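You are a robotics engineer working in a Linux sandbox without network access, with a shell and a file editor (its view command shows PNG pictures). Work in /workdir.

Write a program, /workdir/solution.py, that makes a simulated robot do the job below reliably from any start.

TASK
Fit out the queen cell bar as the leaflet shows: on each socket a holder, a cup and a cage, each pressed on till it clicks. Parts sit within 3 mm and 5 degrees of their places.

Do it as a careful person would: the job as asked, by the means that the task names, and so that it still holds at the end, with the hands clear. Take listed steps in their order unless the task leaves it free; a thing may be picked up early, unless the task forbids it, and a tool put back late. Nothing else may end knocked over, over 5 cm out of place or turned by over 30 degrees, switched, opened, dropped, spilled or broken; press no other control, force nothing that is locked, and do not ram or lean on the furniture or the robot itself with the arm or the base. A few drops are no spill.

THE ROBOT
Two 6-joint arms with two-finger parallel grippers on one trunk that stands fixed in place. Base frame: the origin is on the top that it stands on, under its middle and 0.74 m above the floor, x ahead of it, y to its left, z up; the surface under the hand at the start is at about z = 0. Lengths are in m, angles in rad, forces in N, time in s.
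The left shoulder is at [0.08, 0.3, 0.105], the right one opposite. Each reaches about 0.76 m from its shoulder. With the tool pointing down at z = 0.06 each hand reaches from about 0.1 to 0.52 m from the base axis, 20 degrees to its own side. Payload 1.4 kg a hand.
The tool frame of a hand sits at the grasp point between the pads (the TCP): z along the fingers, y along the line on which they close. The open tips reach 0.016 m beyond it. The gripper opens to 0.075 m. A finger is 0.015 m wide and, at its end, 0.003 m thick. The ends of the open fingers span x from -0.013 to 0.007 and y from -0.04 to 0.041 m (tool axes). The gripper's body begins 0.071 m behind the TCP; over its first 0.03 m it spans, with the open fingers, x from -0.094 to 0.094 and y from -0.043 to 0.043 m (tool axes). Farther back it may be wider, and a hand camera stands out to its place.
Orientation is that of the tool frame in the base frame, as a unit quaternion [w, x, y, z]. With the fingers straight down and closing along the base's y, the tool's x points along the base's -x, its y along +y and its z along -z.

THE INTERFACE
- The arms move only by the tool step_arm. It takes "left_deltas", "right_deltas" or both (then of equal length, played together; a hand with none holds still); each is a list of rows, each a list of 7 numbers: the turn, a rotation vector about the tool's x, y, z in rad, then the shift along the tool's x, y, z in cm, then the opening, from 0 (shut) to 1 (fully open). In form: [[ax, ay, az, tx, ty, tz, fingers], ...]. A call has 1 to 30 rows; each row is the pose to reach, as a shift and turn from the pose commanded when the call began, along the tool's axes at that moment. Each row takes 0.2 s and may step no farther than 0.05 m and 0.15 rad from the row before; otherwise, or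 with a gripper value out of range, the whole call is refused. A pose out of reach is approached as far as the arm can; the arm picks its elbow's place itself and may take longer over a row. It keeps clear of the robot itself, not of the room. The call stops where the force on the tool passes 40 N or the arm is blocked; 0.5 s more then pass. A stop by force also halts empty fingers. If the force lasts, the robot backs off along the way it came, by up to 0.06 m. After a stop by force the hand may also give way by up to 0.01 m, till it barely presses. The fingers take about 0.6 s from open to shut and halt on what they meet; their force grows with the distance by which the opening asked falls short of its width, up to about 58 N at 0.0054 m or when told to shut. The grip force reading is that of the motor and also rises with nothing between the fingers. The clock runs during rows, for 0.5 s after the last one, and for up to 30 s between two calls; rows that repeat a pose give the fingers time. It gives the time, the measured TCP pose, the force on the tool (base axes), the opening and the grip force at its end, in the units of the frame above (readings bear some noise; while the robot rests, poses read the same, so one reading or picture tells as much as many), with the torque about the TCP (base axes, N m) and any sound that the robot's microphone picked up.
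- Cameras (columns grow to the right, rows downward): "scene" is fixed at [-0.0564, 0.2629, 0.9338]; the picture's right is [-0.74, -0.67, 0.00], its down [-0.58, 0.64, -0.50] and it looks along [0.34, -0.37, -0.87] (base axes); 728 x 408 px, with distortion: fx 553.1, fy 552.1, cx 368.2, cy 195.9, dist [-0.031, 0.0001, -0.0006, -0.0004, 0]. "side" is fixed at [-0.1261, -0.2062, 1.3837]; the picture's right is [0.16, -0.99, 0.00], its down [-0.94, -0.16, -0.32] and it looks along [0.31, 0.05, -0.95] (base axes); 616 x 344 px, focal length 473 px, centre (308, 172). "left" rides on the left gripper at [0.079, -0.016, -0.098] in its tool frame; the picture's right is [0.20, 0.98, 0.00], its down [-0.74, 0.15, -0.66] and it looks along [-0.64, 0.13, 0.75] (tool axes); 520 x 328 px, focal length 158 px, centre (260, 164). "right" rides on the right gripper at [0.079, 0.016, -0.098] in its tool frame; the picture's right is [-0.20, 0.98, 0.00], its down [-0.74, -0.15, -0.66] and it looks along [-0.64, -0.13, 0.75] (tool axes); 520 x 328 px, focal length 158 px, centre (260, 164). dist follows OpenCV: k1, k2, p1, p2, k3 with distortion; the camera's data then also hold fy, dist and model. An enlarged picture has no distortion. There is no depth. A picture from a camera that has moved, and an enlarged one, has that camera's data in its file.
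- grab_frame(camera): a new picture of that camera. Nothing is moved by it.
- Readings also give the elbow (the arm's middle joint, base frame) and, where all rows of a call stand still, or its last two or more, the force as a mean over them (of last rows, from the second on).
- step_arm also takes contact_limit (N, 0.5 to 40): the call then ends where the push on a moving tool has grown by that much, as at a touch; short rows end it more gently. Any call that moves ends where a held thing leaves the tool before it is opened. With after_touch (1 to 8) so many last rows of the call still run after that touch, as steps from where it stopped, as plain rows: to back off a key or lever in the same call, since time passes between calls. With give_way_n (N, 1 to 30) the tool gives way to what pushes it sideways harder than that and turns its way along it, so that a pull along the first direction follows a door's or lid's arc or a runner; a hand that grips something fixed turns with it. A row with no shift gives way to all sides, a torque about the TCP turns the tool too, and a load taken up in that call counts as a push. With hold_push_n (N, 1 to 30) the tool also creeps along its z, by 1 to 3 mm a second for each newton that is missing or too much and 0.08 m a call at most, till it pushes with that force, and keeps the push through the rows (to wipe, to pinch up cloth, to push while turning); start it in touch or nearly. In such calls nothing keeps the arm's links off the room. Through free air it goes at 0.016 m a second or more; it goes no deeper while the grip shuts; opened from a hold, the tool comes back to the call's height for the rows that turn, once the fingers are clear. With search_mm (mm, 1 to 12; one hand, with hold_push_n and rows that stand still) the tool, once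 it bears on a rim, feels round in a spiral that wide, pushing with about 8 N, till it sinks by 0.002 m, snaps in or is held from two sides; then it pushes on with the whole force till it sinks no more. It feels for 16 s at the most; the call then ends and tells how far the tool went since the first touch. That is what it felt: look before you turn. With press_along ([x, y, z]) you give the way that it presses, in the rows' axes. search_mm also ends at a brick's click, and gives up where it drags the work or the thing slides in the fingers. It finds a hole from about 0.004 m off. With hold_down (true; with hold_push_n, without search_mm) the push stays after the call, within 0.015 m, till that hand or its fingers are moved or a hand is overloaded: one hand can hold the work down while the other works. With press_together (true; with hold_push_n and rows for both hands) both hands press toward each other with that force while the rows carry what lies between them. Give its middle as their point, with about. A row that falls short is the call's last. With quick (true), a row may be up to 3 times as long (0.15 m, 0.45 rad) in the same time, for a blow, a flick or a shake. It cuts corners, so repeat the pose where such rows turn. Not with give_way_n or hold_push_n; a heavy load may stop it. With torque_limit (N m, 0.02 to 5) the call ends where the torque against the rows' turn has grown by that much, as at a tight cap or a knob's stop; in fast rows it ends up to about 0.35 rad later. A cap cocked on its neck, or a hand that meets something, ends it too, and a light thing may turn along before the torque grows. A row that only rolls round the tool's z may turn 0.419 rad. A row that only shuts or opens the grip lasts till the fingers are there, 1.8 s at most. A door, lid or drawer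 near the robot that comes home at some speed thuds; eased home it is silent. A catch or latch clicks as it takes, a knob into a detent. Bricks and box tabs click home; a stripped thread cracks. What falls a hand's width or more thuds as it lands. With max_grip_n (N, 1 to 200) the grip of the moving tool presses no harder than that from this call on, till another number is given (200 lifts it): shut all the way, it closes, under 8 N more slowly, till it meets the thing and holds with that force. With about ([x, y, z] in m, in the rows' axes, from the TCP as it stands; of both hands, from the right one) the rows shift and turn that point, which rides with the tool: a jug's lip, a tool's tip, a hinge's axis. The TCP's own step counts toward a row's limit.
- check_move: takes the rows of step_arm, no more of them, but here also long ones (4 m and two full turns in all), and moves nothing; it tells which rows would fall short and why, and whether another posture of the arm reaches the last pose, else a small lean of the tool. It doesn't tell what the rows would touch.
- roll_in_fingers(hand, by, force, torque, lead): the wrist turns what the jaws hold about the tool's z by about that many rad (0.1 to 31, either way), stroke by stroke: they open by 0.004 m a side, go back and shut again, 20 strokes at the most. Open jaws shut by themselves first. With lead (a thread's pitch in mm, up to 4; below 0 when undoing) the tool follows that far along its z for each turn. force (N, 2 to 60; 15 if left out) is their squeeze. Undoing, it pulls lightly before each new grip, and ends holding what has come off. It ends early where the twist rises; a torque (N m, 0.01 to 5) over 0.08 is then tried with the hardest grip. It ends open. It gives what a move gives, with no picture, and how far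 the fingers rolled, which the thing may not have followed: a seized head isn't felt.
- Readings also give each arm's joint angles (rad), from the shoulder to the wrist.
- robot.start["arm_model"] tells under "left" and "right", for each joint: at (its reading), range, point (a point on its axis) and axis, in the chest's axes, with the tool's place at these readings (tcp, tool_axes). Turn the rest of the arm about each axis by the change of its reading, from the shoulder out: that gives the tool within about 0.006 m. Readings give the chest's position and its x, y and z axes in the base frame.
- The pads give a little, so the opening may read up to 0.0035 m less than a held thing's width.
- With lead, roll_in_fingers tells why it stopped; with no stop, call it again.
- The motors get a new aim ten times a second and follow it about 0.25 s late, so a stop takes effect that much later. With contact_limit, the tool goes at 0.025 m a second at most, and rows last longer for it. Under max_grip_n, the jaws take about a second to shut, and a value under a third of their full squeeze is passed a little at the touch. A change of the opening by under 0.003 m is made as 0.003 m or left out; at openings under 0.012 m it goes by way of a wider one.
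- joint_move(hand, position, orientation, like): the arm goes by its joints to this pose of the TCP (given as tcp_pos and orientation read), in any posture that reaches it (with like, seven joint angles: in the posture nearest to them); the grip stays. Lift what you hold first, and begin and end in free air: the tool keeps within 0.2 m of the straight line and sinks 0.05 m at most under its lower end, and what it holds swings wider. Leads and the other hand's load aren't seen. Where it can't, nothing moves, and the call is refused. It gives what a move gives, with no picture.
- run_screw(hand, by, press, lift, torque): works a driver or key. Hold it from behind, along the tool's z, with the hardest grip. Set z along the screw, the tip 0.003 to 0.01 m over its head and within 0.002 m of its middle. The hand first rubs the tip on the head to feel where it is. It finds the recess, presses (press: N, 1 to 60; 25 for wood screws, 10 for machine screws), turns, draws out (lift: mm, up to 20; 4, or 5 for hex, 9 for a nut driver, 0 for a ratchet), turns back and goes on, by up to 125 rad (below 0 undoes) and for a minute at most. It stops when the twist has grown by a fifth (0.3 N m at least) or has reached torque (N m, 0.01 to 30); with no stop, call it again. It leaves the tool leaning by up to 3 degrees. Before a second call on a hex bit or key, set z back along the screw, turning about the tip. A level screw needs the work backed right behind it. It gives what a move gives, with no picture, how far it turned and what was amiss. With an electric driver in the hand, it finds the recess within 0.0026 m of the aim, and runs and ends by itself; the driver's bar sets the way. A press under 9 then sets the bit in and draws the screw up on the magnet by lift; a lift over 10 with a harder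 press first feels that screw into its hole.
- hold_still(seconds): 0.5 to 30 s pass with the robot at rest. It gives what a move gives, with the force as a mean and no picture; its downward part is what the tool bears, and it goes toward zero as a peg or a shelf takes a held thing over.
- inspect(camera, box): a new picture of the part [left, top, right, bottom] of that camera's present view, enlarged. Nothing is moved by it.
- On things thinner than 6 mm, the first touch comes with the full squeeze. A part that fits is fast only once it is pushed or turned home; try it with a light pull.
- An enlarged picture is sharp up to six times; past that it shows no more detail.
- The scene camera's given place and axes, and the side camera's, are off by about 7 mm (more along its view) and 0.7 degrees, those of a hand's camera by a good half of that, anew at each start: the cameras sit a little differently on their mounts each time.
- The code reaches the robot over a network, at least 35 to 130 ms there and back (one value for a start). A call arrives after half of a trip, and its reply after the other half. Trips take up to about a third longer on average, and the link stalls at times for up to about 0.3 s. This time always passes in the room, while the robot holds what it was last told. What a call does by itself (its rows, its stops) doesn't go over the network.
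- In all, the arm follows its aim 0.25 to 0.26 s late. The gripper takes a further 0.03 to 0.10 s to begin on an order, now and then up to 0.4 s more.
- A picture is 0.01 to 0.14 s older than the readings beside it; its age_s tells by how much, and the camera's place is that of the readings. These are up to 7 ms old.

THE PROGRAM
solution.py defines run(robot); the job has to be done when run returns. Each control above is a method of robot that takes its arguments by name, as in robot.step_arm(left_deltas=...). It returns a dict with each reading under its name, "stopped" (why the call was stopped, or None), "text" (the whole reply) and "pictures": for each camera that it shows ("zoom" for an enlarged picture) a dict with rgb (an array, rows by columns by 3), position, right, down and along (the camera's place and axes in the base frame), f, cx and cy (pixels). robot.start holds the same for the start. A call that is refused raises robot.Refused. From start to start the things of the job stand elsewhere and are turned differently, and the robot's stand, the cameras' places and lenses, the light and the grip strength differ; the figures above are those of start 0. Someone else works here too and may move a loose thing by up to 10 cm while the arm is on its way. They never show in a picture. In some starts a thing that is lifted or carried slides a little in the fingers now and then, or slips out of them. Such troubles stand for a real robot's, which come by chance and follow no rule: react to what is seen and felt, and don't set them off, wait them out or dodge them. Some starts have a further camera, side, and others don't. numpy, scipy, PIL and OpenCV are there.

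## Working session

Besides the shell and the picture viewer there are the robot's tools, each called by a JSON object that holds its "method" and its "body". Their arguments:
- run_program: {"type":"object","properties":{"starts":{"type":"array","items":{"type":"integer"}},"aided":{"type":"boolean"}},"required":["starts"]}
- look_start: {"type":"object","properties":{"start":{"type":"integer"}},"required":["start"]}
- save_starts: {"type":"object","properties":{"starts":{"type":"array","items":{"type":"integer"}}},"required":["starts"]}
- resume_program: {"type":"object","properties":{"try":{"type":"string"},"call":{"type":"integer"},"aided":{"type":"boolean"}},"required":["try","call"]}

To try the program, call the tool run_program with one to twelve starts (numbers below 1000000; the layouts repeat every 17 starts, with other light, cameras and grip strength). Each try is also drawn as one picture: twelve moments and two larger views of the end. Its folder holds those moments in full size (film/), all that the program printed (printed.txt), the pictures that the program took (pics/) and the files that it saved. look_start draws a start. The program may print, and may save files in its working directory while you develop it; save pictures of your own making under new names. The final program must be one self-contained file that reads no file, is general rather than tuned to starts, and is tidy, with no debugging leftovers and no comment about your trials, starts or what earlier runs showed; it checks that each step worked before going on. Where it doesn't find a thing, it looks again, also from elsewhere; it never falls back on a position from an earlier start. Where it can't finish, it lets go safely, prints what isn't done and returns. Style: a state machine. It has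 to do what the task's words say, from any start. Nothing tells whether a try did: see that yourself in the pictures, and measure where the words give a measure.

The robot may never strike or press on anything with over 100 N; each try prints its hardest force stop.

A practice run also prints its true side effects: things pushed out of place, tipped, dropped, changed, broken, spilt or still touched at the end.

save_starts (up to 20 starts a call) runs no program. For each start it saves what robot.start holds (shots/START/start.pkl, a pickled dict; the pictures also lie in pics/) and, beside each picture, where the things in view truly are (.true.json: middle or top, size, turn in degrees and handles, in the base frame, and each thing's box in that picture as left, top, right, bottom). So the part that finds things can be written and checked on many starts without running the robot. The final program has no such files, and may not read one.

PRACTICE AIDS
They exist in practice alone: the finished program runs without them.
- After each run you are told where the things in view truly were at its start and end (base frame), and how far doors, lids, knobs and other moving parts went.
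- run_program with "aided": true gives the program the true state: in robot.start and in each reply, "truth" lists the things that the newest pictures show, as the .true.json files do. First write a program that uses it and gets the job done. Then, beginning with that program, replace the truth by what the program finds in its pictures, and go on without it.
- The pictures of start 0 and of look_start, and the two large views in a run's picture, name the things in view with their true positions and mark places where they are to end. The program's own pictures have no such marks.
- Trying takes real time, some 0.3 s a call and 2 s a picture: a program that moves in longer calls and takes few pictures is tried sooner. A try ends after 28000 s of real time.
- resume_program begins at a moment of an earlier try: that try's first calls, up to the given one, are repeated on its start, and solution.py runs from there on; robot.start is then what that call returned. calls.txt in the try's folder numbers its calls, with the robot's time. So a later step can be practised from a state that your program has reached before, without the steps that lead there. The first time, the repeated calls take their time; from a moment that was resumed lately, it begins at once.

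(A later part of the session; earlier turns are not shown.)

```bash
cd /workdir && cat src/h_job.py
```

```text
# ---------------------------------------------------------------- the job

# Where a hand looks from: degrees inward, radius, height, tilt, lean and roll.
LOOKOUTS = np.array([(0, 0.22, 0.16, 0, 0, 0), (0, 0.31, 0.13, -0.05, -0.3, 0.4), (30, 0.32, 0.13, 0, 0.25, -0.5),
                     (55, 0.33, 0.14, 0, -0.2, 0.3), (65, 0.19, 0.13, -0.15, 0, -0.4), (30, 0.2, 0.12, 0.35, 0, 0.6),
                     (30, 0.22, 0.1, -0.1, 0.35, 0), (-35, 0.3, 0.15, 0, 0, -0.3), (-60, 0.19, 0.13, -0.2, 0, 0.3)])


class Job:
    """The state machine: each state is a method that returns the next one.

    survey -> choose -> approach -> grasp -> carry -> set_down -> choose ...
                                                   -> align -> press -> release -> choose ...
    A part that is missing leads to search, a press without a click to withdraw or regrip,
    a move that is cut short to recover.
    """

    MOST_VISITS = {"survey": 3, "search": 12, "choose": 200, "grasp": 80, "carry": 200, "press": 70, "recover": 25}

    def __init__(self, robot):
        self.arms = [Arm(robot, side) for side in ("right", "left")]
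        self.room, self.arm = Room(self.arms), self.arms[0]
        self.bar = self.free = None
        self.part = None           # the loose part that is to be taken
        self.seen = None           # that part, as the hand's camera last saw it
        self.held = None           # the part in the fingers, in the tool's frame
        self.gripped = None        # that part and a view of it, from when the fingers shut on it
        self.retake = False        # whether it is to be set down and taken anew
        self.stance = None         # the pose that the tool is heading for
        self.site = None           # the socket's place and the bar's axes, as the hand's camera last saw them
        self.shunned = []          # postures in which something has failed
        self.searched = False      # whether the table was searched since a part last went missing
        self.surprises = 0         # how many approaches in a row found the part otherwise than expected
        self.regrips = 0           # how often the held part was gripped anew on its socket
        self.visits = Counter()

    def work(self):
        state = self.survey
        while state:
            name = state.__name__
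            self.visits[name] += 1
            if self.visits[name] > self.MOST_VISITS.get(name, np.inf):
                state = self.finish
            dev_state(self, state)  # DEV
            try:
                state = state()
            except Interrupted:
                state = None if state == self.finish else self.recover
        for kind, needed in zip(KINDS, range(1, 4)):
            if (self.room.filled < needed).any():
                print(f"Not done: no {kind.name} on sockets {(np.flatnonzero(self.room.filled < needed) + 1).tolist()}.")

    # ------------------------------------------------------------ helpers

    def planner(self, part):
        return Planner(self.room, part.kind, self.shunned, part.tries)

    def shun(self, barred=False):
        self.shunned.append((self.stance.arm, self.stance.hover(), barred))

    def stance_is_clear(self):
        """Ask the robot whether the stance keeps off its body; one that doesn't is barred."""
        stance = self.stance
        clear = all(stance.arm.clear_of_body(stance.posture(height)) for height in (-0.002, stance.rise))
        if not clear:
            trace("  barred")  # DEV
            self.shun(barred=True)
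        return clear

    def travel(self, goal):
        """Take the arm that is out to a posture; False if there is no clear way."""
        route = self.room.route(self.arm, goal, hand_spheres(self.arm.chain, self.arm.gap, self.held))
        if route:
            self.arm.go(*route)
        return bool(route)

    def park(self):
        if not self.travel(self.arm.home):
            self.arm.rise(0.06)
            return self.travel(self.arm.home)
        return True

    def bring_out(self, arm):
        """Make this the arm that is out; the other one waits at home."""
        if arm is not self.arm and self.park():
            self.arm = arm
        return arm is self.arm

    def follow(self, reach, ground=None):
        """Measure the part that is to be taken anew; the table's height is known if it was touched."""
        seen, kind = self.seen, self.seen.kind
        view = self.arm.close_view(seen.ends, kind.radius + reach + 0.002)
        _, centre, axes = best_match(view, kind, [(seen.centre, frame_of(seen.axis))], [reach, reach, 0.002])
        slope = 0.004 if is_standing(seen.axis) or kind is CUP else 0.03
        expected = seen.centre if ground is None else np.r_[seen.centre[:2], ground + kind.lowest(seen.axis)]
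        fit = Fit([view], kind, centre, axes, belief([0.01, 0.01, 0.002 if ground is None else 0.0003],
                                                     [slope, slope, 0.1]), expected=expected)
        dev_fit(self, "follow", view, fit)  # DEV
        self.seen = seen.at(fit.centre, fit.axis)
        return fit.support > 0.45

    def shut_on(self, part):
        """Shut the fingers, gently at first, on a part that is between them; False if they don't meet it."""
        held = part.in_tool(*self.arm.pose()).between_pads()
        for squeeze in (6, part.kind.squeeze):
            self.arm.fingers(0.0, squeeze)
            if min(abs(self.arm.gap + 0.0008 - width) for width in (2 * part.kind.radius, part.kind.length)) > 0.002:
                return False
        self.held = held
        self.gripped, self.retake = (self.view_held(), self.held), False
        dev_pic(self, "gripped", self.gripped[0], part.kind, *dev_pose(self))  # DEV
        return True

    def still_held(self):
        """Whether the fingers are on the part; one that they have lost is looked for."""
        if self.held and self.arm.gap < 1.4 * self.held.kind.radius:
            trace("  LOST", self.arm.gap)  # DEV
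            self.held, self.searched = None, False
        return bool(self.held)

    def view_held(self):
        return self.arm.close_view(self.held.in_room(*self.arm.pose()).ends, self.held.kind.radius + 0.008)

    def watch_held(self):
        """See how the held part has shifted in the fingers; one that has shifted much is to be taken anew."""
        (before, first), view = self.gripped, self.view_held()
        held = slid_part(before, view, first)
        held = swung_cage(view, held) if held and held.kind is CAGE else held
        if held is None or np.linalg.norm(held.centre - first.centre) > (0.008 if first.kind is CAGE else 0.002):
            self.retake = True
        self.held = held or self.held
        dev_held(self, view)  # DEV
        return view

    def measure_site(self, reach, views=()):
        """See where the socket is; False if the bar doesn't show there."""
        (place, axes), shape = self.site, Bar(self.stance.socket)
        view = self.arm.close_view(place + np.outer([-0.075, 0.075], axes[:, 0]), 0.02)
        shift = place - self.room.sockets[self.stance.socket]
        blockers = [part.at(part.centre + shift, UP) for part in self.room.fitted()]
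        blockers += [self.held.in_room(view.tcp, view.tool)] if self.held else []
        _, centre, _ = best_match(view, shape, [(place, axes)], reach, blockers)
        fit = Fit([view, *views], shape, centre, axes, belief(0.006, 0.015), blockers)
        dev_fit(self, "site", view, fit, blockers)  # DEV
        if fit.support > 0.6:
            self.site = (fit.centre, fit.axes)
        return fit.support > 0.6

    def seat(self, kind):
        """Where the foot of a part is when it is home on the socket."""
        return self.site[0] + UP * (kind.seat - kind.length / 2 - Bar.TOP)

    def off_seat(self):
        """From the seat to the held part's foot."""
        return self.arm.locate(self.held.ends[0]) - self.seat(self.held.kind)

    def let_go(self, gap, rise):
        self.held = None
        self.arm.relax()
        self.arm.fingers(gap)
        self.arm.rise(rise)

    # ------------------------------------------------------------ states

    def survey(self):
        """Look the table over with both hands, calibrate them on what they see, and chart the room."""
        views, chains = [], [arm.chain for arm in self.arms]
        for arm in self.arms:
            arm.go(arm.home)
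            fingers = []
            for gap in (Arm.FULL_GAP, 0.025):
                arm.fingers(gap)
                fingers.append(arm.view_of(arm.picture(190, 110, 140)))
            arm.fingers(0.0)
            wide = []
            for lookout in LOOKOUTS[:None if arm.side == "right" else -2]:
                arm.go(arm.posture(*lookout + (self.visits["survey"] > 1) * RANDOM.normal(0, [5, 0, 0, 0.1, 0.1, 0.2])))
                wide.append(arm.wide_view())
            arm.go(arm.home)
            arm.white[:] = white_of([view.pixels for view in wide])
            support = find_mount(arm.chain, fingers)
            trace("mount", arm.side, support, arm.chain.mount_shift * 1e3)  # DEV
            views += wide
        dev_save("survey", self, views)  # DEV
        rough_calibration(chains, views)
        mosaic = Mosaic(views)
        bar = mosaic.bar()
        if bar is None:
            return self.survey
        self.room.loose = mosaic.parts(KINDS, bar)
        fine_calibration(chains, mosaic, bar, self.room.loose)
        mosaic = Mosaic(views)
        self.bar, self.free = mosaic.bar() or bar, mosaic.free
        self.room.chart(self.free, self.bar)
        dev_survey(self)  # DEV
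        return self.choose

    def search(self):
        """Look the table over again, from new places that are clear."""
        views = []
        for arm in sorted(self.arms, key=lambda arm: arm is not self.arm):
            if not self.bring_out(arm):
                continue
            arm.fingers(0.0)
            for lookout in LOOKOUTS:
                varied = lookout + RANDOM.normal(0, [9, 0.025, 0.015, 0.12, 0.12, 0.35], (30, 6))
                goals = np.array([arm.posture(*row) for row in varied])
                goals = goals[arm.chain.slack(goals) > 0.05]
                goals = goals[self.room.clearances(arm, goals, hand_spheres(arm.chain, 0.0)).min(0) > 0.03]
                if len(goals) and self.travel(goals[0]):
                    views.append(arm.wide_view())
        dev_save("search", self, views)  # DEV
        if views:
            mosaic = Mosaic(views)
            found = mosaic.parts(KINDS[self.room.filled.min():], self.bar, self.room.fitted())
            for part in self.room.loose:
                same = [new for new in found if new.kind is part.kind and np.linalg.norm(new.centre - part.centre) < 0.015]
                if same:
                    same[0].tries = part.tries
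                elif mosaic.free[Plan.cell(part.centre)] < 0.5:
                    found.append(part)
            self.room.loose, self.free = found, np.maximum(self.free, mosaic.free)
            self.room.chart(self.free, self.bar)
        self.searched = True
        dev_survey(self)  # DEV
        return self.choose

    def choose(self):
        """Pick the next part: first all holders, then all cups, then all cages."""
        stage, self.site = self.room.filled.min(), None
        if stage == len(KINDS):
            return self.finish
        known = Counter(part.kind for part in self.room.loose)
        if not self.searched and any(known[kind] < (self.room.filled <= k).sum() for k, kind in enumerate(KINDS)):
            return self.search
        parts = [part for part in self.room.loose if part.kind is KINDS[stage]]
        begun = [[part] for part in parts if part.tries.any()]
        for group in begun + [[part for part in parts if not part.tries.any()]]:
            choice = group and self.planner(group[0]).pick(group, self.arm)
            if choice:
                self.part, self.stance = choice
                dev_plan(self, self.part)  # DEV
                return self.approach if self.stance_is_clear() else self.choose
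        return self.search

    def approach(self):
        """Go over the part, and see that it lies as it did."""
        part, kind = self.part, self.part.kind
        if self.bring_out(self.stance.arm):
            self.arm.fingers(self.stance.gap)
        if self.arm is not self.stance.arm or not self.travel(self.stance.hover()):
            trace("  no route")  # DEV
            self.shun()
            return self.choose
        view = self.arm.close_view(part.ends, kind.radius + 0.02)
        seen = recognise([view], kind, part.centre, 0.016)
        dev_seen(self, view, part, seen)  # DEV
        if seen is None:
            self.room.loose.remove(part)
            self.searched = False
            self.shun()
            return self.choose
        evidence = seen.evidence + min(part.evidence, 0.5) * seen.axis @ part.axis
        part.evidence, axis = abs(evidence), seen.axis * (1 if evidence >= 0 else -1)
        if np.hypot(*(seen.centre - part.centre)[:2]) > 0.009 or angle_between(axis, part.axis) > 0.25:
            part.centre, part.axis = np.r_[seen.centre[:2], kind.lowest(axis)], axis
            self.surprises += 1
            if self.surprises > 1:
                self.shun()
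            return self.choose
        self.surprises = 0
        self.seen = part.at(seen.centre, UP * np.sign(axis[2]) if is_standing(axis) else axis)
        return self.grasp

    def grasp(self):
        """Go down on the part by sight, shut the fingers on it and lift it."""
        arm, part, kind, stance = self.arm, self.part, self.part.kind, self.stance
        grip = part.in_tool(stance.p, stance.R).centre
        standing = is_standing(part.axis)

        def move(height, sideways, upward):
            R = stance.R if standing else turn_onto(part.axis, self.seen.axis) @ stance.R
            arm.place(grip, self.seen.centre + UP * height, R, sideways, upward, rounds=4)

        move(0.022, 0.0015, 0.002)
        found, ground = self.follow(0.004), None
        if found and kind is CUP and not standing:
            spheres = hand_spheres(arm.chain, arm.gap)
            lowest = spheres[np.argmin(spheres[:, :3] @ stance.R[2] - spheres[:, 3])]
            move(0.005, 0.0015, 0.0015)
            if arm.touch(lowest[:3], 0.01):
                ground = arm.locate(lowest[:3])[2] - lowest[3]
                found = ground < self.seen.centre[2] - kind.radius + 0.003 and self.follow(0.003, ground)
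        elif found:
            move(0.0, 0.001, 0.001)
            found = self.follow(0.003)
        if found:
            move(0.0, 0.001, 0.001)
            arm.relax()
            found = self.follow(0.002, ground)
        found = found and self.shut_on(self.seen)
        trace("  grip", found, arm.gap, "want", grip * 1e3, "seen", self.seen.in_tool(*arm.pose()).centre * 1e3)  # DEV
        if not found:
            self.let_go(stance.gap, stance.rise)
            self.shun()
            return self.choose
        self.regrips = 0
        self.room.loose.remove(part)
        arm.rise(stance.rise)
        return self.carry if self.still_held() else self.choose

    def carry(self):
        """Take the held part over a socket, or over the spot where it is to be set down."""
        self.site = None
        stance = self.planner(self.held).put(self.arm, self.held, may_insert=not self.retake)
        if stance.cost == np.inf:
            return self.finish
        self.stance = stance
        dev_plan(self, self.held)  # DEV
        if not self.stance_is_clear():
            return self.carry
        if not self.travel(stance.hover()):
            trace("  no route")  # DEV
            self.shun()
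            return self.carry
        if not self.still_held():
            return self.choose
        return self.set_down if stance.socket is None else self.align

    def set_down(self):
        """Put the held part on the table, to take it anew."""
        arm, stance, kind = self.arm, self.stance, self.held.kind
        part = self.held.in_room(stance.p, stance.R)
        low = self.held.centre - stance.R[2] * kind.lowest(part.axis)
        spot = stance.p + stance.R @ low
        arm.place(low, spot + UP * 0.024, stance.R, 0.003, 0.003)
        arm.place(low, spot + UP * 0.007, stance.R, 0.003, 0.0015)
        arm.touch(low, 0.016)
        part = self.held.in_room(*arm.pose())
        part.axis = UP * np.sign(part.axis[2]) if is_standing(part.axis) else unit(part.axis * [1, 1, 0])
        part.centre[2] = kind.lowest(part.axis)
        part.moves += 1
        if part.moves > 3:
            self.shun()
        self.room.loose.append(part)
        self.let_go(stance.gap, stance.rise)
        return self.choose

    def align(self):
        """Bring the held part's foot just over its seat, by sight of both."""
        arm, kind = self.arm, self.held.kind
        self.site, arm.clicks = (self.room.sockets[self.stance.socket], self.room.bar_axes), 0
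        self.watch_held()
        if self.retake or not self.measure_site(0.012):
            self.shun()
            return self.carry
        low = kind.entry + 0.003
        for height in (low + 0.009, low, low, low, low, low):
            R = turn_onto(self.stance.R @ self.held.axis, UP) @ self.stance.R
            arm.place(self.held.ends[0], self.seat(kind) + UP * height, R, 0.0005 if height == low else 0.001,
                      0.0012, 0.015, rounds=5)
            if not self.still_held():
                return self.choose
            self.measure_site(0.003, [self.watch_held()])
            dev_miss(self, "align", self.off_seat())  # DEV
            if self.retake or height == low and np.hypot(*self.off_seat()[:2]) < 0.0006:
                break
        if self.retake or np.hypot(*self.off_seat()[:2]) > 0.0015:
            self.shun()
            return self.withdraw
        return self.press

    def press(self):
        """Press the held part down, harder and harder, till it clicks."""
        arm, held, kind, socket = self.arm, self.held, self.held.kind, self.stance.socket
        foot, line, R = held.ends[0], self.seat(kind), arm.pose()[1]
        arm.touch(foot, self.off_seat()[2] + 0.001)
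        dev_look(self, "touched")  # DEV
        for force in range(10, 26 if kind is CAGE and not held.tries[socket] else 31, 5):
            arm.push(foot, line, R, force)
            trace("  push", force, self.off_seat() * 1e3, arm.force, arm.clicks)  # DEV
            if force == 15 and not arm.clicks and self.off_seat()[2] > kind.entry - 0.002:
                dev_look(self, "on rim")  # DEV
                arm.feel_for_hole(12)
                line = arm.locate(foot)
                trace("  felt", self.off_seat() * 1e3, arm.force, arm.clicks)  # DEV
                if not arm.clicks and self.off_seat()[2] > kind.entry - 0.001:
                    break
            if arm.clicks:
                dev_look(self, "clicked")  # DEV
                return self.release
        dev_look(self, "no click")  # DEV
        if kind is CAGE and self.off_seat()[2] < 0.001:
            held.tries[socket] += 1       # it went all the way down, and this socket doesn't catch it
        else:
            self.retake = True
            self.shun()
        return self.withdraw

    def withdraw(self):
        """Lift the held part off the socket that didn't take it, watching that the bar stays down."""
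        arm, site, foot = self.arm, self.site, self.held.ends[0]
        arm.relax()
        here, R = arm.locate(foot), arm.pose()[1]
        for height in self.seat(self.held.kind)[2] + np.array([0.005, 0.009]):
            if height > here[2]:
                arm.place(foot, np.r_[here[:2], height], R, 0.002, 0.001, 0.04, rounds=2)
                self.measure_site(0.006)
                lifted, self.site = self.site[0][2] - site[0][2], site
                trace("  lifted", lifted * 1e3, self.off_seat() * 1e3)  # DEV
                if lifted > 0.003:
                    arm.place(foot, here, R, 0.002, 0.001, 0.04)
                    return self.regrip
        arm.rise(self.stance.rise - self.off_seat()[2])
        if not self.still_held():
            return self.choose
        self.watch_held()
        return self.carry

    def regrip(self):
        """Leave a part that is stuck half on where it is, and grip it anew, straight."""
        arm, kind, gap = self.arm, self.held.kind, self.stance.gap
        self.regrips += 1
        if self.regrips > 2:
            print(f"Not done: the {kind.name} on socket {self.stance.socket + 1} didn't click.")
            return self.release
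        part = self.held.at(self.seat(kind) + UP * (kind.length / 2 + 0.0015), UP)
        grip = self.room.part_on(self.stance.socket, kind).in_tool(self.stance.p, self.stance.R)
        arm.relax()
        arm.fingers(gap)
        arm.place(grip.centre, part.centre, self.stance.R, 0.0007, 0.001, 0.015, rounds=5)
        arm.relax()
        if self.shut_on(part):
            return self.press
        self.searched = False
        self.let_go(gap, self.stance.rise)
        return self.choose

    def release(self):
        """Let go of the part that has clicked, and see that it sits on its socket."""
        kind, socket = self.held.kind, self.stance.socket
        self.room.filled[socket] += 1
        self.let_go(self.stance.gap, self.stance.rise + 0.005)
        self.measure_site(0.003)
        part = Part(kind, self.seat(kind) + UP * kind.length / 2, UP)
        view = self.arm.close_view(part.ends, kind.radius + 0.006)
        fit = Fit([view], kind, part.centre, frame_of(UP), belief(0.002, 0.03))
        dev_fit(self, "seated", view, fit)  # DEV
        dev_miss(self, "seated share %.2f" % colour_share(view, kind, part.centre, UP), fit.centre - part.centre, kind)  # DEV
        if fit.support < 0.5 and colour_share(view, kind, part.centre, UP) < 0.2:
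            trace("  NOT SEATED")  # DEV
            self.room.filled[socket] -= 1
            self.searched = False
        return self.choose

    def recover(self):
        """Take the push off after a move that was cut short, and get clear."""
        if self.bar is None:
            return self.survey
        self.arm.relax()
        was_held = self.held
        if self.stance and bool(was_held) == self.still_held():
            self.shun()
        if self.held and self.site:
            return self.release if self.arm.clicks else self.withdraw
        if not self.held and self.stance:
            self.arm.fingers(max(self.stance.gap, self.arm.gap))
        self.arm.rise(0.025)
        return self.carry if self.held else self.choose

    def finish(self):
        """Put down what is still held, and take the hands clear."""
        if self.still_held():
            self.stance = self.planner(self.held).put(self.arm, self.held, may_insert=False)
            if self.stance.cost < np.inf and self.travel(self.stance.hover()):
                self.set_down()
            else:
                self.arm.touch(self.held.centre, 0.15)
                self.let_go(2 * self.held.kind.radius + 0.012, HOVER)
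        if self.bar is not None:
            self.park()
        return None


def run(robot):
    Job(robot).work()
```

```bash
cd /workdir && cat src/d_arm.py; sed -n 1,80p src/b_vision.py; cat dev/t52.py dev/t10.py
```

```text
# ---------------------------------------------------------------- one arm

class Interrupted(Exception):
    """A move that didn't get to its end."""


class Refusal(Interrupted):
    """A move that the robot didn't begin."""


class Arm:
    """Moves one arm in closed loop on its joint readings, and takes its camera's pictures."""

    FRICTION = np.array([0.006, 0.012, 0.016, 0.012, 0.012, 0.012])   # rad that a moving joint trails
    STIFFNESS = np.array([80.0, 80.0, 80.0, 10.0, 10.0, 10.0])        # N m per rad
    FULL_GAP = 0.075

    def __init__(self, robot, side):
        start = robot.start
        self.robot, self.side = robot, side
        self.lens = start["pictures"][side]
        self.chain = Chain(start["arm_model"][side], np.array(start["chest position"]), self.lens)
        self.white = white_of([self.lens["rgb"]])
        self.trail = {1: self.FRICTION.copy(), -1: self.FRICTION.copy()}
        self.lag, self.clicks, self.gap = np.zeros(6), 0, start[side + "_finger_gap"]
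        self.q = np.array(start[side + "_joint angles"])[Chain.JOINTS]
        self.aim, self.opening = self.q.copy(), 1.0
        self.home = self.posture(0, 0.22, 0.16)

    def posture(self, inward, radius, height, tilt=0.0, lean=0.0, roll=0.0):
        """Joint angles with the tool over the table, inward degrees from straight ahead."""
        sign = self.chain.sign
        turn = spun(sign * np.radians(inward), 2)
        R = turn @ spun(-tilt, 1) @ spun(sign * lean, 0) @ spun(sign * roll, 2) @ TOOL_DOWN
        return self.chain.solve(self.chain.base + turn @ [radius, 0, height], R)

    def call(self, control, **arguments):
        try:
            reply = getattr(self.robot, control)(**arguments)
        except self.robot.Refused as refusal:
            trace("REFUSED", control, refusal)  # DEV
            raise Refusal(str(refusal)) from None
        heard = "".join(line for line in reply["text"].splitlines() if line.startswith("heard"))
        self.clicks += "snap" in heard or "click" in heard
        dev_call(self, control, reply, heard)  # DEV
        if self.side + "_joint angles" in reply:
            q = np.array(reply[self.side + "_joint angles"])[Chain.JOINTS]
            self.lag = np.where(np.abs(q - self.q) > 0.003, np.sign(q - self.q), self.lag)
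            self.q, self.gap = q, reply[self.side + "_finger_gap"]
            self.force = reply[self.side + "_force"]  # DEV
        if reply.get("stopped"):
            self.aim = self.q
            raise Interrupted(reply["stopped"])
        return reply

    def pose(self):
        return self.chain.pose(self.q, self.lag)

    def locate(self, point):
        """Where a point of the tool frame is in the room."""
        p, R = self.pose()
        return p + R @ point

    def row(self, posture):
        """The row of step_arm that leads from the present aim to a posture."""
        (p, goal), (R, axes), _, _ = self.chain.frames(np.array([self.aim, posture]))
        return [*rotvec(R.T @ axes).tolist(), *(100 * R.T @ (goal - p)).tolist(), self.opening]

    def clear_of_body(self, posture):
        """Whether the robot finds this posture clear of its own body."""
        text = self.call("check_move", **{self.side + "_deltas": [self.row(posture)]})["text"]
        return not ("robot's body" in text and "no clear posture" in text)

    def command(self, aim, rest=True):
        aim = np.clip(aim, self.chain.low, self.chain.high)
        p, R, _, _ = self.chain.frames(aim)
        row, before, self.aim = self.row(aim), self.aim, aim
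        try:
            self.call("joint_move", hand=self.side, position=p.tolist(), like=np.insert(aim, 2, 0).tolist(),
                      orientation=np.roll(Rotation.from_matrix(R).as_quat(), 1).tolist())
        except Refusal:
            # Close to the robot's body, a short step goes as far as it can.
            if np.linalg.norm(row[:3]) > 0.14 or np.linalg.norm(row[3:6]) > 4.5:
                self.aim = before
                raise
            self.call("step_arm", **{self.side + "_deltas": [row]})
        if rest:
            self.call("hold_still", seconds=0.5)

    def relax(self):
        """Aim where the arm is, so that it neither pushes nor creeps."""
        self.command(self.q)

    def lead(self, way):
        """How far each aim must be ahead of a joint that is to move this way."""
        return (way > 0) * self.trail[1] - (way < 0) * self.trail[-1]

    def shift(self, change):
        way = np.sign(change)
        self.command(np.where(way != 0, self.q + change + self.lead(way), self.q + 0.6 * (self.aim - self.q)))
        for sign in (1, -1):
            behind = sign * (self.aim - self.q)
            learn = (way == sign) & (np.abs(behind - self.FRICTION) < 0.012)
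            self.trail[sign] += 0.5 * learn * (behind - self.trail[sign])

    def go(self, *postures):
        """Go through these postures, straight by the joints from each to the next."""
        stops = [self.q]
        for posture in postures:
            span = np.abs(posture - stops[-1]).max()
            if span > 0.003:
                stops += list(np.linspace(stops[-1], posture, int(span / 0.7) + 2)[1:])
        for stop in stops[1:-1]:
            self.command(stop, rest=False)
        if len(stops) > 1:
            self.shift(np.where(np.abs(stops[-1] - self.q) > 0.003, stops[-1] - self.q, 0.0))

    def place(self, point, target, R, sideways=0.002, upward=0.002, turn=0.025, rounds=3):
        """Bring a point of the tool frame to target, within these tolerances.

        A joint that moves ends a little off, so only those move that are worth it.
        """
        weight = 1 / np.array([sideways, sideways, upward, turn, turn, turn])
        for _ in range(rounds):
            p, now = self.pose()
            miss = weight * np.r_[target - p - now @ point, rotvec(R @ now.T)]
            if max(np.hypot(*miss[:2]), np.abs(miss[2:]).max()) < 1:
                return
            goal = self.chain.readings_for(target - R @ point, R)
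            if np.abs(goal - self.q).max() > 0.06 and self.chain.slack(goal) > 0:
                self.go(goal)
                continue
            J = weight[:, None] * self.chain.jacobian(self.q, p + now @ point)
            options = []
            for moving in np.ndindex((2,) * 6):
                A = J * moving
                change = np.linalg.solve(A.T @ A + 20 * np.eye(6), A.T @ miss) * moving
                change = np.clip(self.q + np.clip(change, -0.1, 0.1), self.chain.low, self.chain.high) - self.q
                options.append((((J @ change - miss) ** 2).sum() + ((0.002 * A) ** 2).sum(), change * moving))
            change = min(options, key=lambda option: option[0])[1]
            if not change.any():
                return
            self.shift(change)

    def rise(self, height):
        """Go straight up, the first part of the way more exactly."""
        p, R = self.pose()
        for lift in np.arange(height, 0, -0.018)[::-1]:
            self.place(np.zeros(3), p + UP * lift, R, 0.003, 0.003, 0.05, rounds=1)

    def downward(self, point):
        """The change of the joints that lowers a point by a metre, and the lead that it needs."""
        change = np.linalg.solve(self.chain.jacobian(self.q, self.locate(point)), np.r_[-UP, 0, 0, 0])
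        return change, self.lead(np.sign(change) * (np.abs(change) > 0.3))

    def touch(self, point, most):
        """Lower a point of the tool till it is held up; False if it gets farther than most."""
        start, (change, lead) = self.q, self.downward(point)
        heights = [self.locate(point)[2]]
        for depth in np.arange(0.003, most + 0.009, 0.003):
            self.command(start + lead + change * depth)
            heights.append(self.locate(point)[2])
            if len(heights) > 3 and heights[-3] - heights[-1] < 0.002:
                trace("  touch", (np.array(heights) - heights[0]) * 1e3, self.force)  # DEV
                self.command(self.q + lead)
                return True
            if heights[0] - heights[-1] > most:
                break
        trace("  NO touch", (np.array(heights) - heights[0]) * 1e3)  # DEV
        return False

    def push(self, point, line, R, force):
        """Press down on the vertical through line with a point of the tool, the tool's axes kept at R."""
        here = self.locate(point)
        goal = self.chain.readings_for(np.r_[line[:2], here[2]] - R @ point, R)
        goal = goal if np.abs(goal - self.q).max() < 0.2 else self.q
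        torque = self.chain.jacobian(self.q, here)[:3].T @ (-UP * force)
        self.command(goal + self.downward(point)[1] * [0, 1, 1, 0, 0, 0] + torque / self.STIFFNESS)

    def feel_for_hole(self, force):
        """Press straight down, and let the robot feel round till what it holds sinks in."""
        self.relax()
        with suppress(Interrupted):
            self.call("step_arm", **{self.side + "_deltas": [self.row(self.aim)] * 2}, hold_push_n=force,
                      search_mm=3, press_along=(-self.pose()[1][2]).tolist())
        self.aim = self.q

    def fingers(self, gap, squeeze=None):
        options = {"max_grip_n": squeeze} if squeeze else {}
        self.opening = min(gap / self.FULL_GAP, 1.0)
        self.call("step_arm", **{self.side + "_deltas": [self.row(self.aim)] * 3}, **options)

    def picture(self, left, top, width):
        box = [left, top, left + width, top + int(width * 164 / 260 + 0.5)]
        return self.call("inspect", camera=self.side, box=box)["pictures"]["zoom"]

    def view_of(self, picture):
        self.q = self.chain.readings_of(picture, self.q)
        return View(picture, self.white, self.chain, self.q, self.lag, self.gap)

    def wide_view(self):
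        """The whole field of view at twice the resolution."""
        tiles = [[self.picture(x, y, 260) for x in (0, 260)] for y in (0, 164)]
        rgb = np.vstack([np.hstack([tile["rgb"] for tile in row]) for row in tiles])
        return self.view_of({**tiles[0][0], "rgb": rgb})

    def close_view(self, points, margin):
        """An enlarged view of these points with margin (m) around them."""
        p, R = self.pose()
        place, axes = self.chain.mount()
        local = (np.atleast_2d(points) - p - R @ place) @ R @ axes
        depth = np.maximum(local[:, 2:], 0.03)
        uv = local[:, :2] / depth * self.lens["f"] + [self.lens["cx"], self.lens["cy"]]
        pad = margin * self.lens["f"] / depth
        low, high = (uv - pad).min(0), (uv + pad).max(0)
        width = int(np.clip(max((high - low) * [1, 260 / 164]), 87, 520))
        size = np.array([width, int(width * 164 / 260 + 0.5)])
        corner = np.clip(np.rint((low + high - size) / 2), 0, [520, 328] - size).astype(int)
        return self.view_of(self.picture(int(corner[0]), int(corner[1]), width))


# ---------------------------------------------------------------- pictures

class View:
    """A white-balanced picture of a hand camera, with the state of the arm that took it."""

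    def __init__(self, picture, white, chain, q, lag, gap):
        self.pixels, self.white = picture["rgb"], white
        self.f, self.centre = float(picture["f"]), np.array([picture["cx"], picture["cy"]]) - 0.5
        self.size = np.array(self.pixels.shape[1::-1])
        self.chain, self.q, self.lag, self.gap = chain, q, lag, gap
        self.layers = {}
        self.update()

    def update(self):
        self.tcp, self.tool = self.chain.pose(self.q, self.lag)
        place, axes = self.chain.mount()
        self.place, self.axes = self.tcp + self.tool @ place, self.tool @ axes

    def around(self, point, margin=0.055):
        """The part of this view that lies within margin (m) of a point."""
        uv, depth = self.project(point)
        pad = 1.3 * margin * self.f / depth
        low = np.clip(uv - pad, 0, self.size - 8).astype(int)
        high = np.clip(uv + pad, low + 8, self.size).astype(int)
        part = copy.copy(self)
        part.pixels, part.layers = self.pixels[low[1]:high[1], low[0]:high[0]], {}
        part.centre, part.size = self.centre - low, high - low
        return part

    def project(self, points):
        local = (points - self.place) @ self.axes
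        depth = np.maximum(local[..., 2], 1e-4)
        return local[..., :2] / depth[..., None] * self.f + self.centre, depth

    def rays(self, uv):
        xy = (np.asarray(uv, float) - self.centre) / self.f
        return np.concatenate([xy, np.ones_like(xy[..., :1])], -1) @ self.axes.T

    def on_plane(self, uv, z):
        ray = self.rays(uv)
        return self.place + ray * ((z - self.place[2]) / np.minimum(ray[..., 2:], -1e-6))

    def inside(self, uv, margin=2):
        return np.all((uv > margin) & (uv < self.size - 1 - margin), axis=-1)

    def hidden_by_hand(self, points, margin=0.0007):
        """Which points the gripper covers, or has just beside them in the picture."""
        eye, local = self.tool.T @ (self.place - self.tcp), (points - self.tcp) @ self.tool
        rays = unit(local - eye)
        reach = (np.arange(0.007 + margin - 1e-5, -0.05, -0.0015) - eye[0]) / np.minimum(rays[:, :1], -1e-3)
        return in_fingers(eye + rays[:, None] * reach[..., None], self.gap, margin).any(1)

    def layer(self, name):
        if name not in self.layers:
            if name == "rgb":
                image = cv2.GaussianBlur(self.pixels.astype(np.float32), (0, 0), 0.8) / self.white
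            else:
                image = LAYERS[name](self.layer("rgb"))
            self.layers[name] = image.astype(np.float32)
        return self.layers[name]

    def sample(self, image, uv, outside=0):
        uv = uv.astype(np.float32)
        flat = uv.reshape(len(uv), -1, 2)
        values = cv2.remap(image, flat[..., 0], flat[..., 1], cv2.INTER_LINEAR, borderValue=outside)
        return values.reshape(uv.shape[:-1] + image.shape[2:])


def chroma(rgb):
    """Log red/green and log blue/green: what colour is left once the light is taken out."""
    logs = np.log(rgb + 1.0)
    return logs[..., 0] - logs[..., 1], logs[..., 2] - logs[..., 1]


def ramp(value, zero, one):
    return np.clip((value - zero) / (one - zero), 0, 1)


from common import *
room=load_room(3);room.loose=[];arm=room.arms[0]
room.filled[:]=3;room.filled[3]=2
for tips in (.008,.012,.016,.02,.025):
    CAGE.tips[0]=tips;P=Planner(room,CAGE,[],np.zeros(5));row=[]
    for t in np.radians([-28,-21,-15,-8,0]):
        h=P.usual_grip(UP,t);R=tool_axes(BEARINGS,t);p=room.part_on(3,CAGE).centre-R@h.centre
        c=P.rate(arm,p,R,P.gap,.03,socket=3);k=c.argmin()
        q=arm.chain.readings_for(np.array([p[k],p[k]+UP*.03]),R[k]);cl=room.clearances(arm,q,hand_spheres(arm.chain,P.gap),None,3)[1]
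        row.append('%4.1f/%3d s%.2f c%4.1f %4.1f'%(c.min(),k*15,arm.chain.slack(q).min(),*(cl*1e3)) if c.min()<99 else ' '*25)
    print(tips,' | '.join(row))
from common import *
V='-v' in sys.argv
for s in [int(a) for a in sys.argv[1:] if a!='-v']:
    room=load_room(s);active=room.arms[0];n=0;t0=time.time();worst=0;tr=0
    for kind in KINDS:
        while any(p.kind is kind for p in room.loose) and (room.filled==KINDS.index(kind)).any() and n<60:
            t=time.time();P=Planner(room,kind,[],np.zeros(5));r=P.pick([p for p in room.loose if p.kind is kind],active);n+=1
            if r is None: print(s,'NO PLAN',kind.name,[(p.centre*1e3,p.axis) for p in room.loose if p.kind is kind],room.filled);break
            part,st=r;t1=time.time()
            if st.arm is not active:
                if room.route(active,active.home,hand_spheres(active.chain,.03)) is None: print('no way home')
                active.q=active.home
            active=st.arm;r1=room.route(active,st.hover(),hand_spheres(active.chain,st.gap));active.q=st.hover()
            held=part.in_tool(st.p,st.R).between_pads();room.loose.remove(part);pt=Planner(room,kind,[],np.zeros(5)).put(active,held);t2=time.time()
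            r2=room.route(active,pt.hover(),hand_spheres(active.chain,.02,held));active.q=pt.hover();tr+=time.time()-t2
            if V or r1 is None or r2 is None or st.cost>3 or (pt.socket is not None and pt.cost>2): print(' ',kind.name,desc(st),'->',desc(pt),r1 and len(r1),r2 and len(r2),'t%.1f %.1f %.1f'%(t1-t,t2-t1,time.time()-t2))
            if pt.socket is None:
                ax=pt.R@held.axis;c=pt.p+pt.R@held.centre;ax=UP if ax[2]>.8 else unit(ax*[1,1,0]);room.loose.append(Part(kind,np.r_[c[:2],kind.lowest(ax)],ax,1.))
            else: room.filled[pt.socket]+=1;active.q=active.chain.readings_for(pt.p+UP*.035,pt.R)
    print(s,'ops',n,room.filled,'t %.0f route %.0f'%(time.time()-t0,tr))
```

```bash
cd /workdir && cat dev/t55.py; cat dev/common.py; sed -n 80,260p src/b_vision.py; cat exp/e61.py
```

```text
from t53 import *
Q,Y,arm,T=load();S=hand_spheres(arm.chain,.035)
def terms(Q):
    p,R,J,_=arm.chain.frames(Q)
    hand=p[:,None]+S[:,:3]@R.swapaxes(1,2)
    base=cylinder_distance(hand,[cylinder(arm.chain.base,arm.chain.base+UP*.15,.043)])-S[:,3]
    up=(J[:,2]-J[:,1])[:,None];off=hand-J[:,1:2];sh=np.clip((off*up).sum(-1,keepdims=True)/(up**2).sum(-1,keepdims=True),0,1)
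    own=np.linalg.norm(off-sh*up,axis=-1)-.035-S[:,3]
    return np.c_[base[:,:55].min(1),base[:,55:].min(1),own[:,:55].min(1),own[:,55:].min(1)]*1e3
for tips in (.012,.03,.048):
    for t in (-15,0,15):
        row=[]
        for b in (150,165,172,180,188,195):
            R=tool_axes(np.radians(b),np.radians(t));c=np.array([.135,-.286,.0708]);CAGE.tips[0]=tips;p=grasp_point(CAGE,c,UP,R,.035)
            q=arm.chain.readings_for(np.array([p,p+UP*.025]),R);row.append('%3d %3d %3d %3d j%.2f'%(*terms(q).min(0),arm.chain.slack(q).min()))
        print(tips,'%3d'%t,'|'.join(row))
import sys,pickle,time,glob,json; sys.path.insert(0,'/workdir')
from mont import mont
from truth import things
for _f in sorted(glob.glob('/workdir/src/*.py')): exec(compile(open(_f).read(),_f,'exec'))
np.set_printoptions(precision=2,suppress=True,linewidth=200)
def load_survey(s):
    d=pickle.load(open(f'/workdir/runs/007_start{s}/log.pkl','rb'));st=pickle.load(open(f'/workdir/shots/{s}/start.pkl','rb'))
    chains={h:Chain(d['model'][h],np.array(d['chest']),st['pictures'][h]) for h in('right','left')}
    views=[];gv={}
    for h,ch in chains.items():
        white=white_of([st['pictures'][h]['rgb']]+[L['pic']['rgb'] for L in d['log'] if L['hand']==h])
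        for L in d['log']:
            if L['hand']!=h: continue
            q=np.array(L['r'][h+'_joint angles'])[Chain.JOINTS]
            views.append(View(L['pic'],white,ch,ch.readings_of(L['pic'],q),np.clip((L['q']-q)/[.003,.008,.01,.008,.008,.008],-1,1),0.))
        gv[h]=[View(p,white,ch,ch.readings_of(p,np.array(r[h+'_joint angles'])[Chain.JOINTS]),0.,r[h+'_finger_gap']) for r,p in d['grip'][h][:2]]
    return chains,views,gv
def draw(view,items,scale=1,crop=None):
    im=np.clip(view.layer('rgb'),0,255).astype(np.uint8)[:,:,::-1]
    im=cv2.resize(im,None,fx=scale,fy=scale,interpolation=cv2.INTER_CUBIC);U=[]
    for it in items:
        _,uv,n=visible_edges(view,*it);U.append(uv)
        for u in uv: cv2.circle(im,tuple(int(round(x)) for x in (u+.5)*scale-.5),0 if scale<2 else 1,(255,0,255),-1)
    if crop:
        c=((view.project(items[0][1])[0]+.5)*scale).astype(int);im=np.pad(im,((crop,crop),(crop,crop),(0,0)));c=np.clip(c,0,np.array(im.shape[1::-1])-2*crop)
        im=im[c[1]:c[1]+2*crop,c[0]:c[0]+2*crop]
    return np.ascontiguousarray(im)
exec(open('/workdir/exp/base.py').read())
def bgr(v): return np.ascontiguousarray(np.clip(v.layer('rgb'),0,255).astype(np.uint8)[:,:,::-1])
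def sheet(run,sel=None,cols=3,scale=1,out='/workdir/v/a.png'):
    d=load(run+'/state.pkl');ims=[]
    for i,(tag,v,k,c,A) in enumerate(d['pics']):
        if sel is not None and i not in sel: continue
        im=draw(v,[(Bar(k) if isinstance(k,int) else {x.name:x for x in KINDS}[k],c,A)])
        cv2.putText(im,'%d %s'%(i,tag),(5,15),0,.5,(0,255,255),1);ims.append(im)
    mont(ims,out,cols,scale);return d
class FakeRobot:
    def __init__(s,n): s.start=pickle.load(open(f'/workdir/shots/{n}/start.pkl','rb'))
def trace(*a): pass
KN={k.name:k for k in KINDS}
def load_room(s):
    d=pickle.load(open(f'/workdir/dev/room{s}.pkl','rb'));arms=[Arm(FakeRobot(s),h) for h in('right','left')]
    for a in arms: a.chain.__dict__.update(d['chains'][a.side]);a.q=a.home.copy()
    room=Room(arms);room.loose=[Part(KN[n],c,a,1.) for n,c,a in d['parts']]
    class B: centre,axes=d['bar']
    room.chart(d['free'].astype(np.float32),B);return room
def desc(st):
    x=st.R[:,0];z=st.R[:,2];y=st.R[:,1];b=np.cross(UP,y)
    return '%s p%s b%.0f t%.0f l%.0f g%.0f c%.1f s%s'%(st.arm.side[0],np.rint(st.p*1e3),np.degrees(np.arctan2(b[1],b[0]))%360,-np.degrees(np.arcsin(x[2])),np.degrees(np.arcsin(y[2])),st.gap*1e3,st.cost,st.socket)

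def is_table(rgb):
    return ramp(chroma(rgb)[0], -0.05, -0.11)


def is_cup(rgb):
    u, v = chroma(rgb)
    return ramp(u, 0.19, 0.29) * ramp(u + 0.9 * v, 0.07, 0.13)


def is_cage(rgb):
    u, v = chroma(rgb)
    return ramp(v, -0.28, -0.38) * ramp(u, -0.06, -0.02)


def is_cream(rgb):
    u, v = chroma(rgb)
    return (ramp(u, -0.07, -0.02) * ramp(u, 0.17, 0.12) * ramp(v, -0.38, -0.3)
            * np.maximum(ramp(v, -0.03, -0.07) * ramp(rgb[..., 1], 95, 125), ramp(rgb[..., 1], 225, 245)))


def is_wood(rgb):
    u, v = chroma(rgb)
    return ramp(u, 0.08, 0.14) * ramp(v, -0.36, -0.3) * ramp(rgb[..., 1], 200, 170) * (1 - is_cup(rgb))


def not_grey(rgb):
    u, v = chroma(rgb)
    return 80 * ramp(np.hypot(u, v), 0.03, 0.2) + 0.7 * np.clip(rgb[..., 1], 60, 190)


def strokes(rgb):
    """The way that edges run, whichever side of them is the brighter."""
    logs = cv2.GaussianBlur(np.log(rgb + 20), (0, 0), 1.0)
    doubled = ((cv2.Sobel(logs, -1, 1, 0) + 1j * cv2.Sobel(logs, -1, 0, 1)) ** 2).sum(-1)
    return np.dstack([doubled.real, doubled.imag]) / (np.abs(doubled)[..., None] + 0.01)


LAYERS = {
    "table": is_table, "cup": is_cup, "cage": is_cage, "holder": is_cream, "wood": is_wood,
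    "red": lambda rgb: 0.6 * (rgb[..., 0] - rgb[..., 1]) + 120 * chroma(rgb)[0],
    "cream": lambda rgb: 1.2 * rgb[..., 0] - 0.5 * rgb[..., 2],
    "orange": lambda rgb: rgb[..., 0] - rgb[..., 2],
    "bright": lambda rgb: 0.6 * rgb[..., 0] + 0.4 * rgb[..., 1],
    "dark grey": lambda rgb: -not_grey(rgb), "strokes": strokes,
}


# ---------------------------------------------------------------- shapes
# A shape's edges(eye) gives, in its own frame, points on the edges that are seen from eye,
# the direction of the edge at each, and the way across it in which the shape's layer falls.

class Round:
    """A thing that is round about its axis, which points upward when it is fitted (mm).

    seat is the height of its middle over the table when it is fitted. rings are the edges that show
    within its outline when an end faces up: (end, height, radius, 1 if brighter inside, whole or near half).
    """

    def __init__(self, name, layer, contrast, profile, bore, seat, rings=()):
        self.name, self.layer, self.contrast, self.rings = name, layer, contrast, rings
        self.profile = np.array(profile) / 1000      # (height over the middle, radius)
        self.bore, self.seat = bore / 1000, seat / 1000
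        self.length, self.radius = np.ptp(self.profile[:, 0]), self.profile[:, 1].max()

    def lowest(self, axis):
        """How far the part reaches below its middle."""
        rise = axis[..., 2:]
        return (np.sqrt(np.maximum(1 - rise ** 2, 0)) * self.profile[:, 1] - rise * self.profile[:, 0]).max(-1)

    def in_outline(self, local, eye):
        """Which lines of sight through these points (own frame) meet the part."""
        ray = local - eye
        flat = np.maximum((ray[:, :2] ** 2).sum(1), 1e-12)
        rise = np.where(np.abs(ray[:, 2]) < 1e-9, 1e-9, ray[:, 2])
        nearest = -(ray[:, :2] @ eye[:2]) / flat
        hit = np.zeros(len(local), bool)
        for (h0, r0), (h1, r1) in zip(self.profile, self.profile[1:]):
            ends = (h0 - eye[2]) / rise, (h1 - eye[2]) / rise
            for t in (np.clip(nearest, np.minimum(*ends), np.maximum(*ends)), *ends):
                p = eye + ray * t[:, None]
                hit |= np.hypot(p[:, 0], p[:, 1]) < np.interp(p[:, 2], [h0, h1], [r0, r1])
        return hit

    def edges(self, eye, up):
        ring = heading(np.arange(0, 2 * np.pi, np.pi / 28))
        around = np.cross(UP, ring)
        rows = []
        for height, radius in self.profile:
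            rim = ring * radius + UP * height
            across = unit(np.cross(around, rim - eye))
            rows += [np.hstack([rim, around, across]), np.hstack([rim, around, -across])]
        bearing, distance = np.arctan2(eye[1], eye[0]), np.hypot(eye[0], eye[1])
        for (h0, r0), (h1, r1) in zip(self.profile, self.profile[1:]):
            if r0 == r1 and distance > r0:
                heights = np.linspace(h0 + 0.0008, h1 - 0.0008, int(np.sqrt((h1 - h0) * 12000)))
                for sign in (1, -1):
                    out = heading(bearing + sign * np.arccos(r0 / distance))
                    rows.append([np.r_[out * r0 + UP * h, UP, out] for h in heights])
        rows = np.vstack(rows)
        rows = rows[~self.in_outline(rows[:, :3] + rows[:, 6:] * 0.00008, eye)
                    & self.in_outline(rows[:, :3] - rows[:, 6:] * 0.0003, eye)]
        rings = [row for row in self.rings if row[0] * up[2] > 0.8 and row[0] * eye[2] > 0.3 * distance]
        if len(rings) > 1 and self is CUP:     # an upright cup's rim shows better than its glossy side
            rows = rows[:0]
        for _, height, radius, sign, whole in rings:
            rim = np.hstack([(ring * radius + UP * height) / 1000, around, ring * sign])
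            rows = np.vstack([rows, rim[whole | (ring @ eye > 0.3 * distance)]])
        return rows


class Kind(Round):
    """A kind of part, and how it is handled (mm, degrees, N).

    attitudes: the tilts at which it can rest on the table, each with a factor for its likelihood.
    tips: height of the fingertips over the table when it stands, and when it lies.
    offsets: how far from its middle a lying one may be taken.
    least_tilt, most_lean: limits of the tool's tilt, and of its own lean, when it is stood up.
    entry: how far over its seat it meets what it goes onto.
    """

    def __init__(self, *shape, attitudes, tips, offsets, least_tilt, most_lean, entry, squeeze):
        super().__init__(*shape)
        self.attitudes = [(np.radians(tilt), favour) for tilt, favour in attitudes.items()]
        self.tips, self.offsets, self.entry = np.array(tips) / 1000, np.array(offsets) / 1000, entry / 1000
        self.least_tilt, self.most_lean, self.squeeze = np.radians(least_tilt), np.radians(most_lean), squeeze


STUD = Round("stud", "bright", 25, [(-3.75, 8.15), (2.9, 8.15), (3.75, 7.4)], 0.0, 30.25)
HOLDER = Kind("holder", "cream", 30, [(-8, 11.75), (2.8, 11.75), (2.801, 9.2), (7, 9.2), (8, 8.3)], 6.1, 35.0,
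              [(1, 8, 6.5, -1, True), (1, 7.3, 9.0, 1, False), (1, 2.8, 9.2, -1, False), (1, 2.8, 11.75, 1, False),
               (-1, -8, 8.8, -1, True), (-1, -8, 11.75, 1, False)],
              attitudes={0: 1.4, 180: 1.1, 90: 1.0, 122: 1.0},
              tips=(2.2, 3.0), offsets=(2,), least_tilt=-38, most_lean=15, entry=7.0, squeeze=50)
CUP = Kind("cup", "red", 40, [(-7.2, 4.85), (-6.2, 5.9), (7.2, 5.9)], 4.5, 45.0,
           [(1, 7.2, 4.6, -1, True), (1, 7.2, 5.9, 1, True), (-1, -7.2, 4.85, 1, False)],
           attitudes={0: 1.08, 180: 1.06, 90: 1.0},
           tips=(7.5, 0.7), offsets=(3.5,), least_tilt=-38, most_lean=15, entry=5.2, squeeze=40)
CAGE = Kind("cage", "orange", 50, [(-33, 11.45), (31.5, 11.45), (33, 9.5)], 9.7, 70.8,
            attitudes={0: 1.0, 90: 1.0},
            tips=(48.0, 4.5), offsets=(8, 22, -22), least_tilt=-52, most_lean=5, entry=5.2, squeeze=50)
KINDS = (HOLDER, CUP, CAGE)


class Bar:
    """The pale wood that shows between the dark socket plates.

    Its frame has x along the bar and its origin on the wood under the given socket.
    """

    name, layer, contrast = "bar", "bright", 55
    PITCH, HALF_LENGTH, HALF_WIDTH, PLATE = 0.056, 0.168, 0.0118, 0.015
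    TOP, PLATE_HEIGHT = 0.024, 0.0024
    CRADLE = np.array([0.2, 0.03])       # half its length and width
    SOCKETS = (np.arange(5) - 2) * PITCH

    def __init__(self, socket=2):
        self.origin = self.SOCKETS[socket]

    def edges(self, eye, up):
        rows, width = [], np.linspace(-0.01, 0.01, 12)
        for sign in (-1, 1):
            for x in self.SOCKETS + sign * self.PLATE - self.origin:
                z = self.PLATE_HEIGHT if (x - eye[0]) * sign > 0 else 0.0
                rows += [(x, y, z, 0, 1, 0, -sign, 0, 0) for y in width]
            for gap in (np.arange(6) - 2.5) * self.PITCH - self.origin:
                rows += [(gap + x, sign * self.HALF_WIDTH, 0, 1, 0, 0, 0, sign, 0) for x in width]
            rows += [(sign * self.HALF_LENGTH - self.origin, y, 0, 0, 1, 0, sign, 0, 0) for y in width]
        return np.array(rows, float)


class Fingers:
    """The outer outline of the fingers at one opening (tool frame)."""

    name, layer, contrast = "fingers", "dark grey", 40

    def __init__(self, gap):
        self.gap = gap

    def edges(self, eye, up):
        rows = []
def run(robot):
    arm=Arm(robot,'right');arm.go(arm.home);arm.fingers(.035)
    room=Room([arm,Arm(robot,'left')]);room.sockets=np.full((5,3),5.);room.tall=np.ones((2,2,2));room.low=np.ones(Plan.SHAPE)
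    rng=np.random.default_rng(int(abs(arm.q[0])*1e6));N=40000
    r=rng.uniform(.05,.2,N);a=rng.uniform(-2.2,2.2,N)
    p=arm.chain.base+heading(a)*r[:,None]+UP*rng.uniform(.02,.15,(N,1))
    R=tool_axes(rng.uniform(0,2*np.pi,N),np.radians(np.where(rng.random(N)<.5,rng.normal(0,10,N),rng.uniform(-45,45,N))))
    q=arm.chain.readings_for(p,R);q=q[arm.chain.slack(q)>.03]
    c=room.clearances(arm,q,hand_spheres(arm.chain,.035))
    q=q[(c[0]>0.004)&(c[1]>-.03)&(c[1]<.02)][:900];out=[]
    for x in q:
        try: out.append((x,arm.call("check_move",right_deltas=[arm.row(x)])["text"]))
        except Refusal: pass
    pickle.dump((robot.start,out),open('self.pkl','wb'))
```

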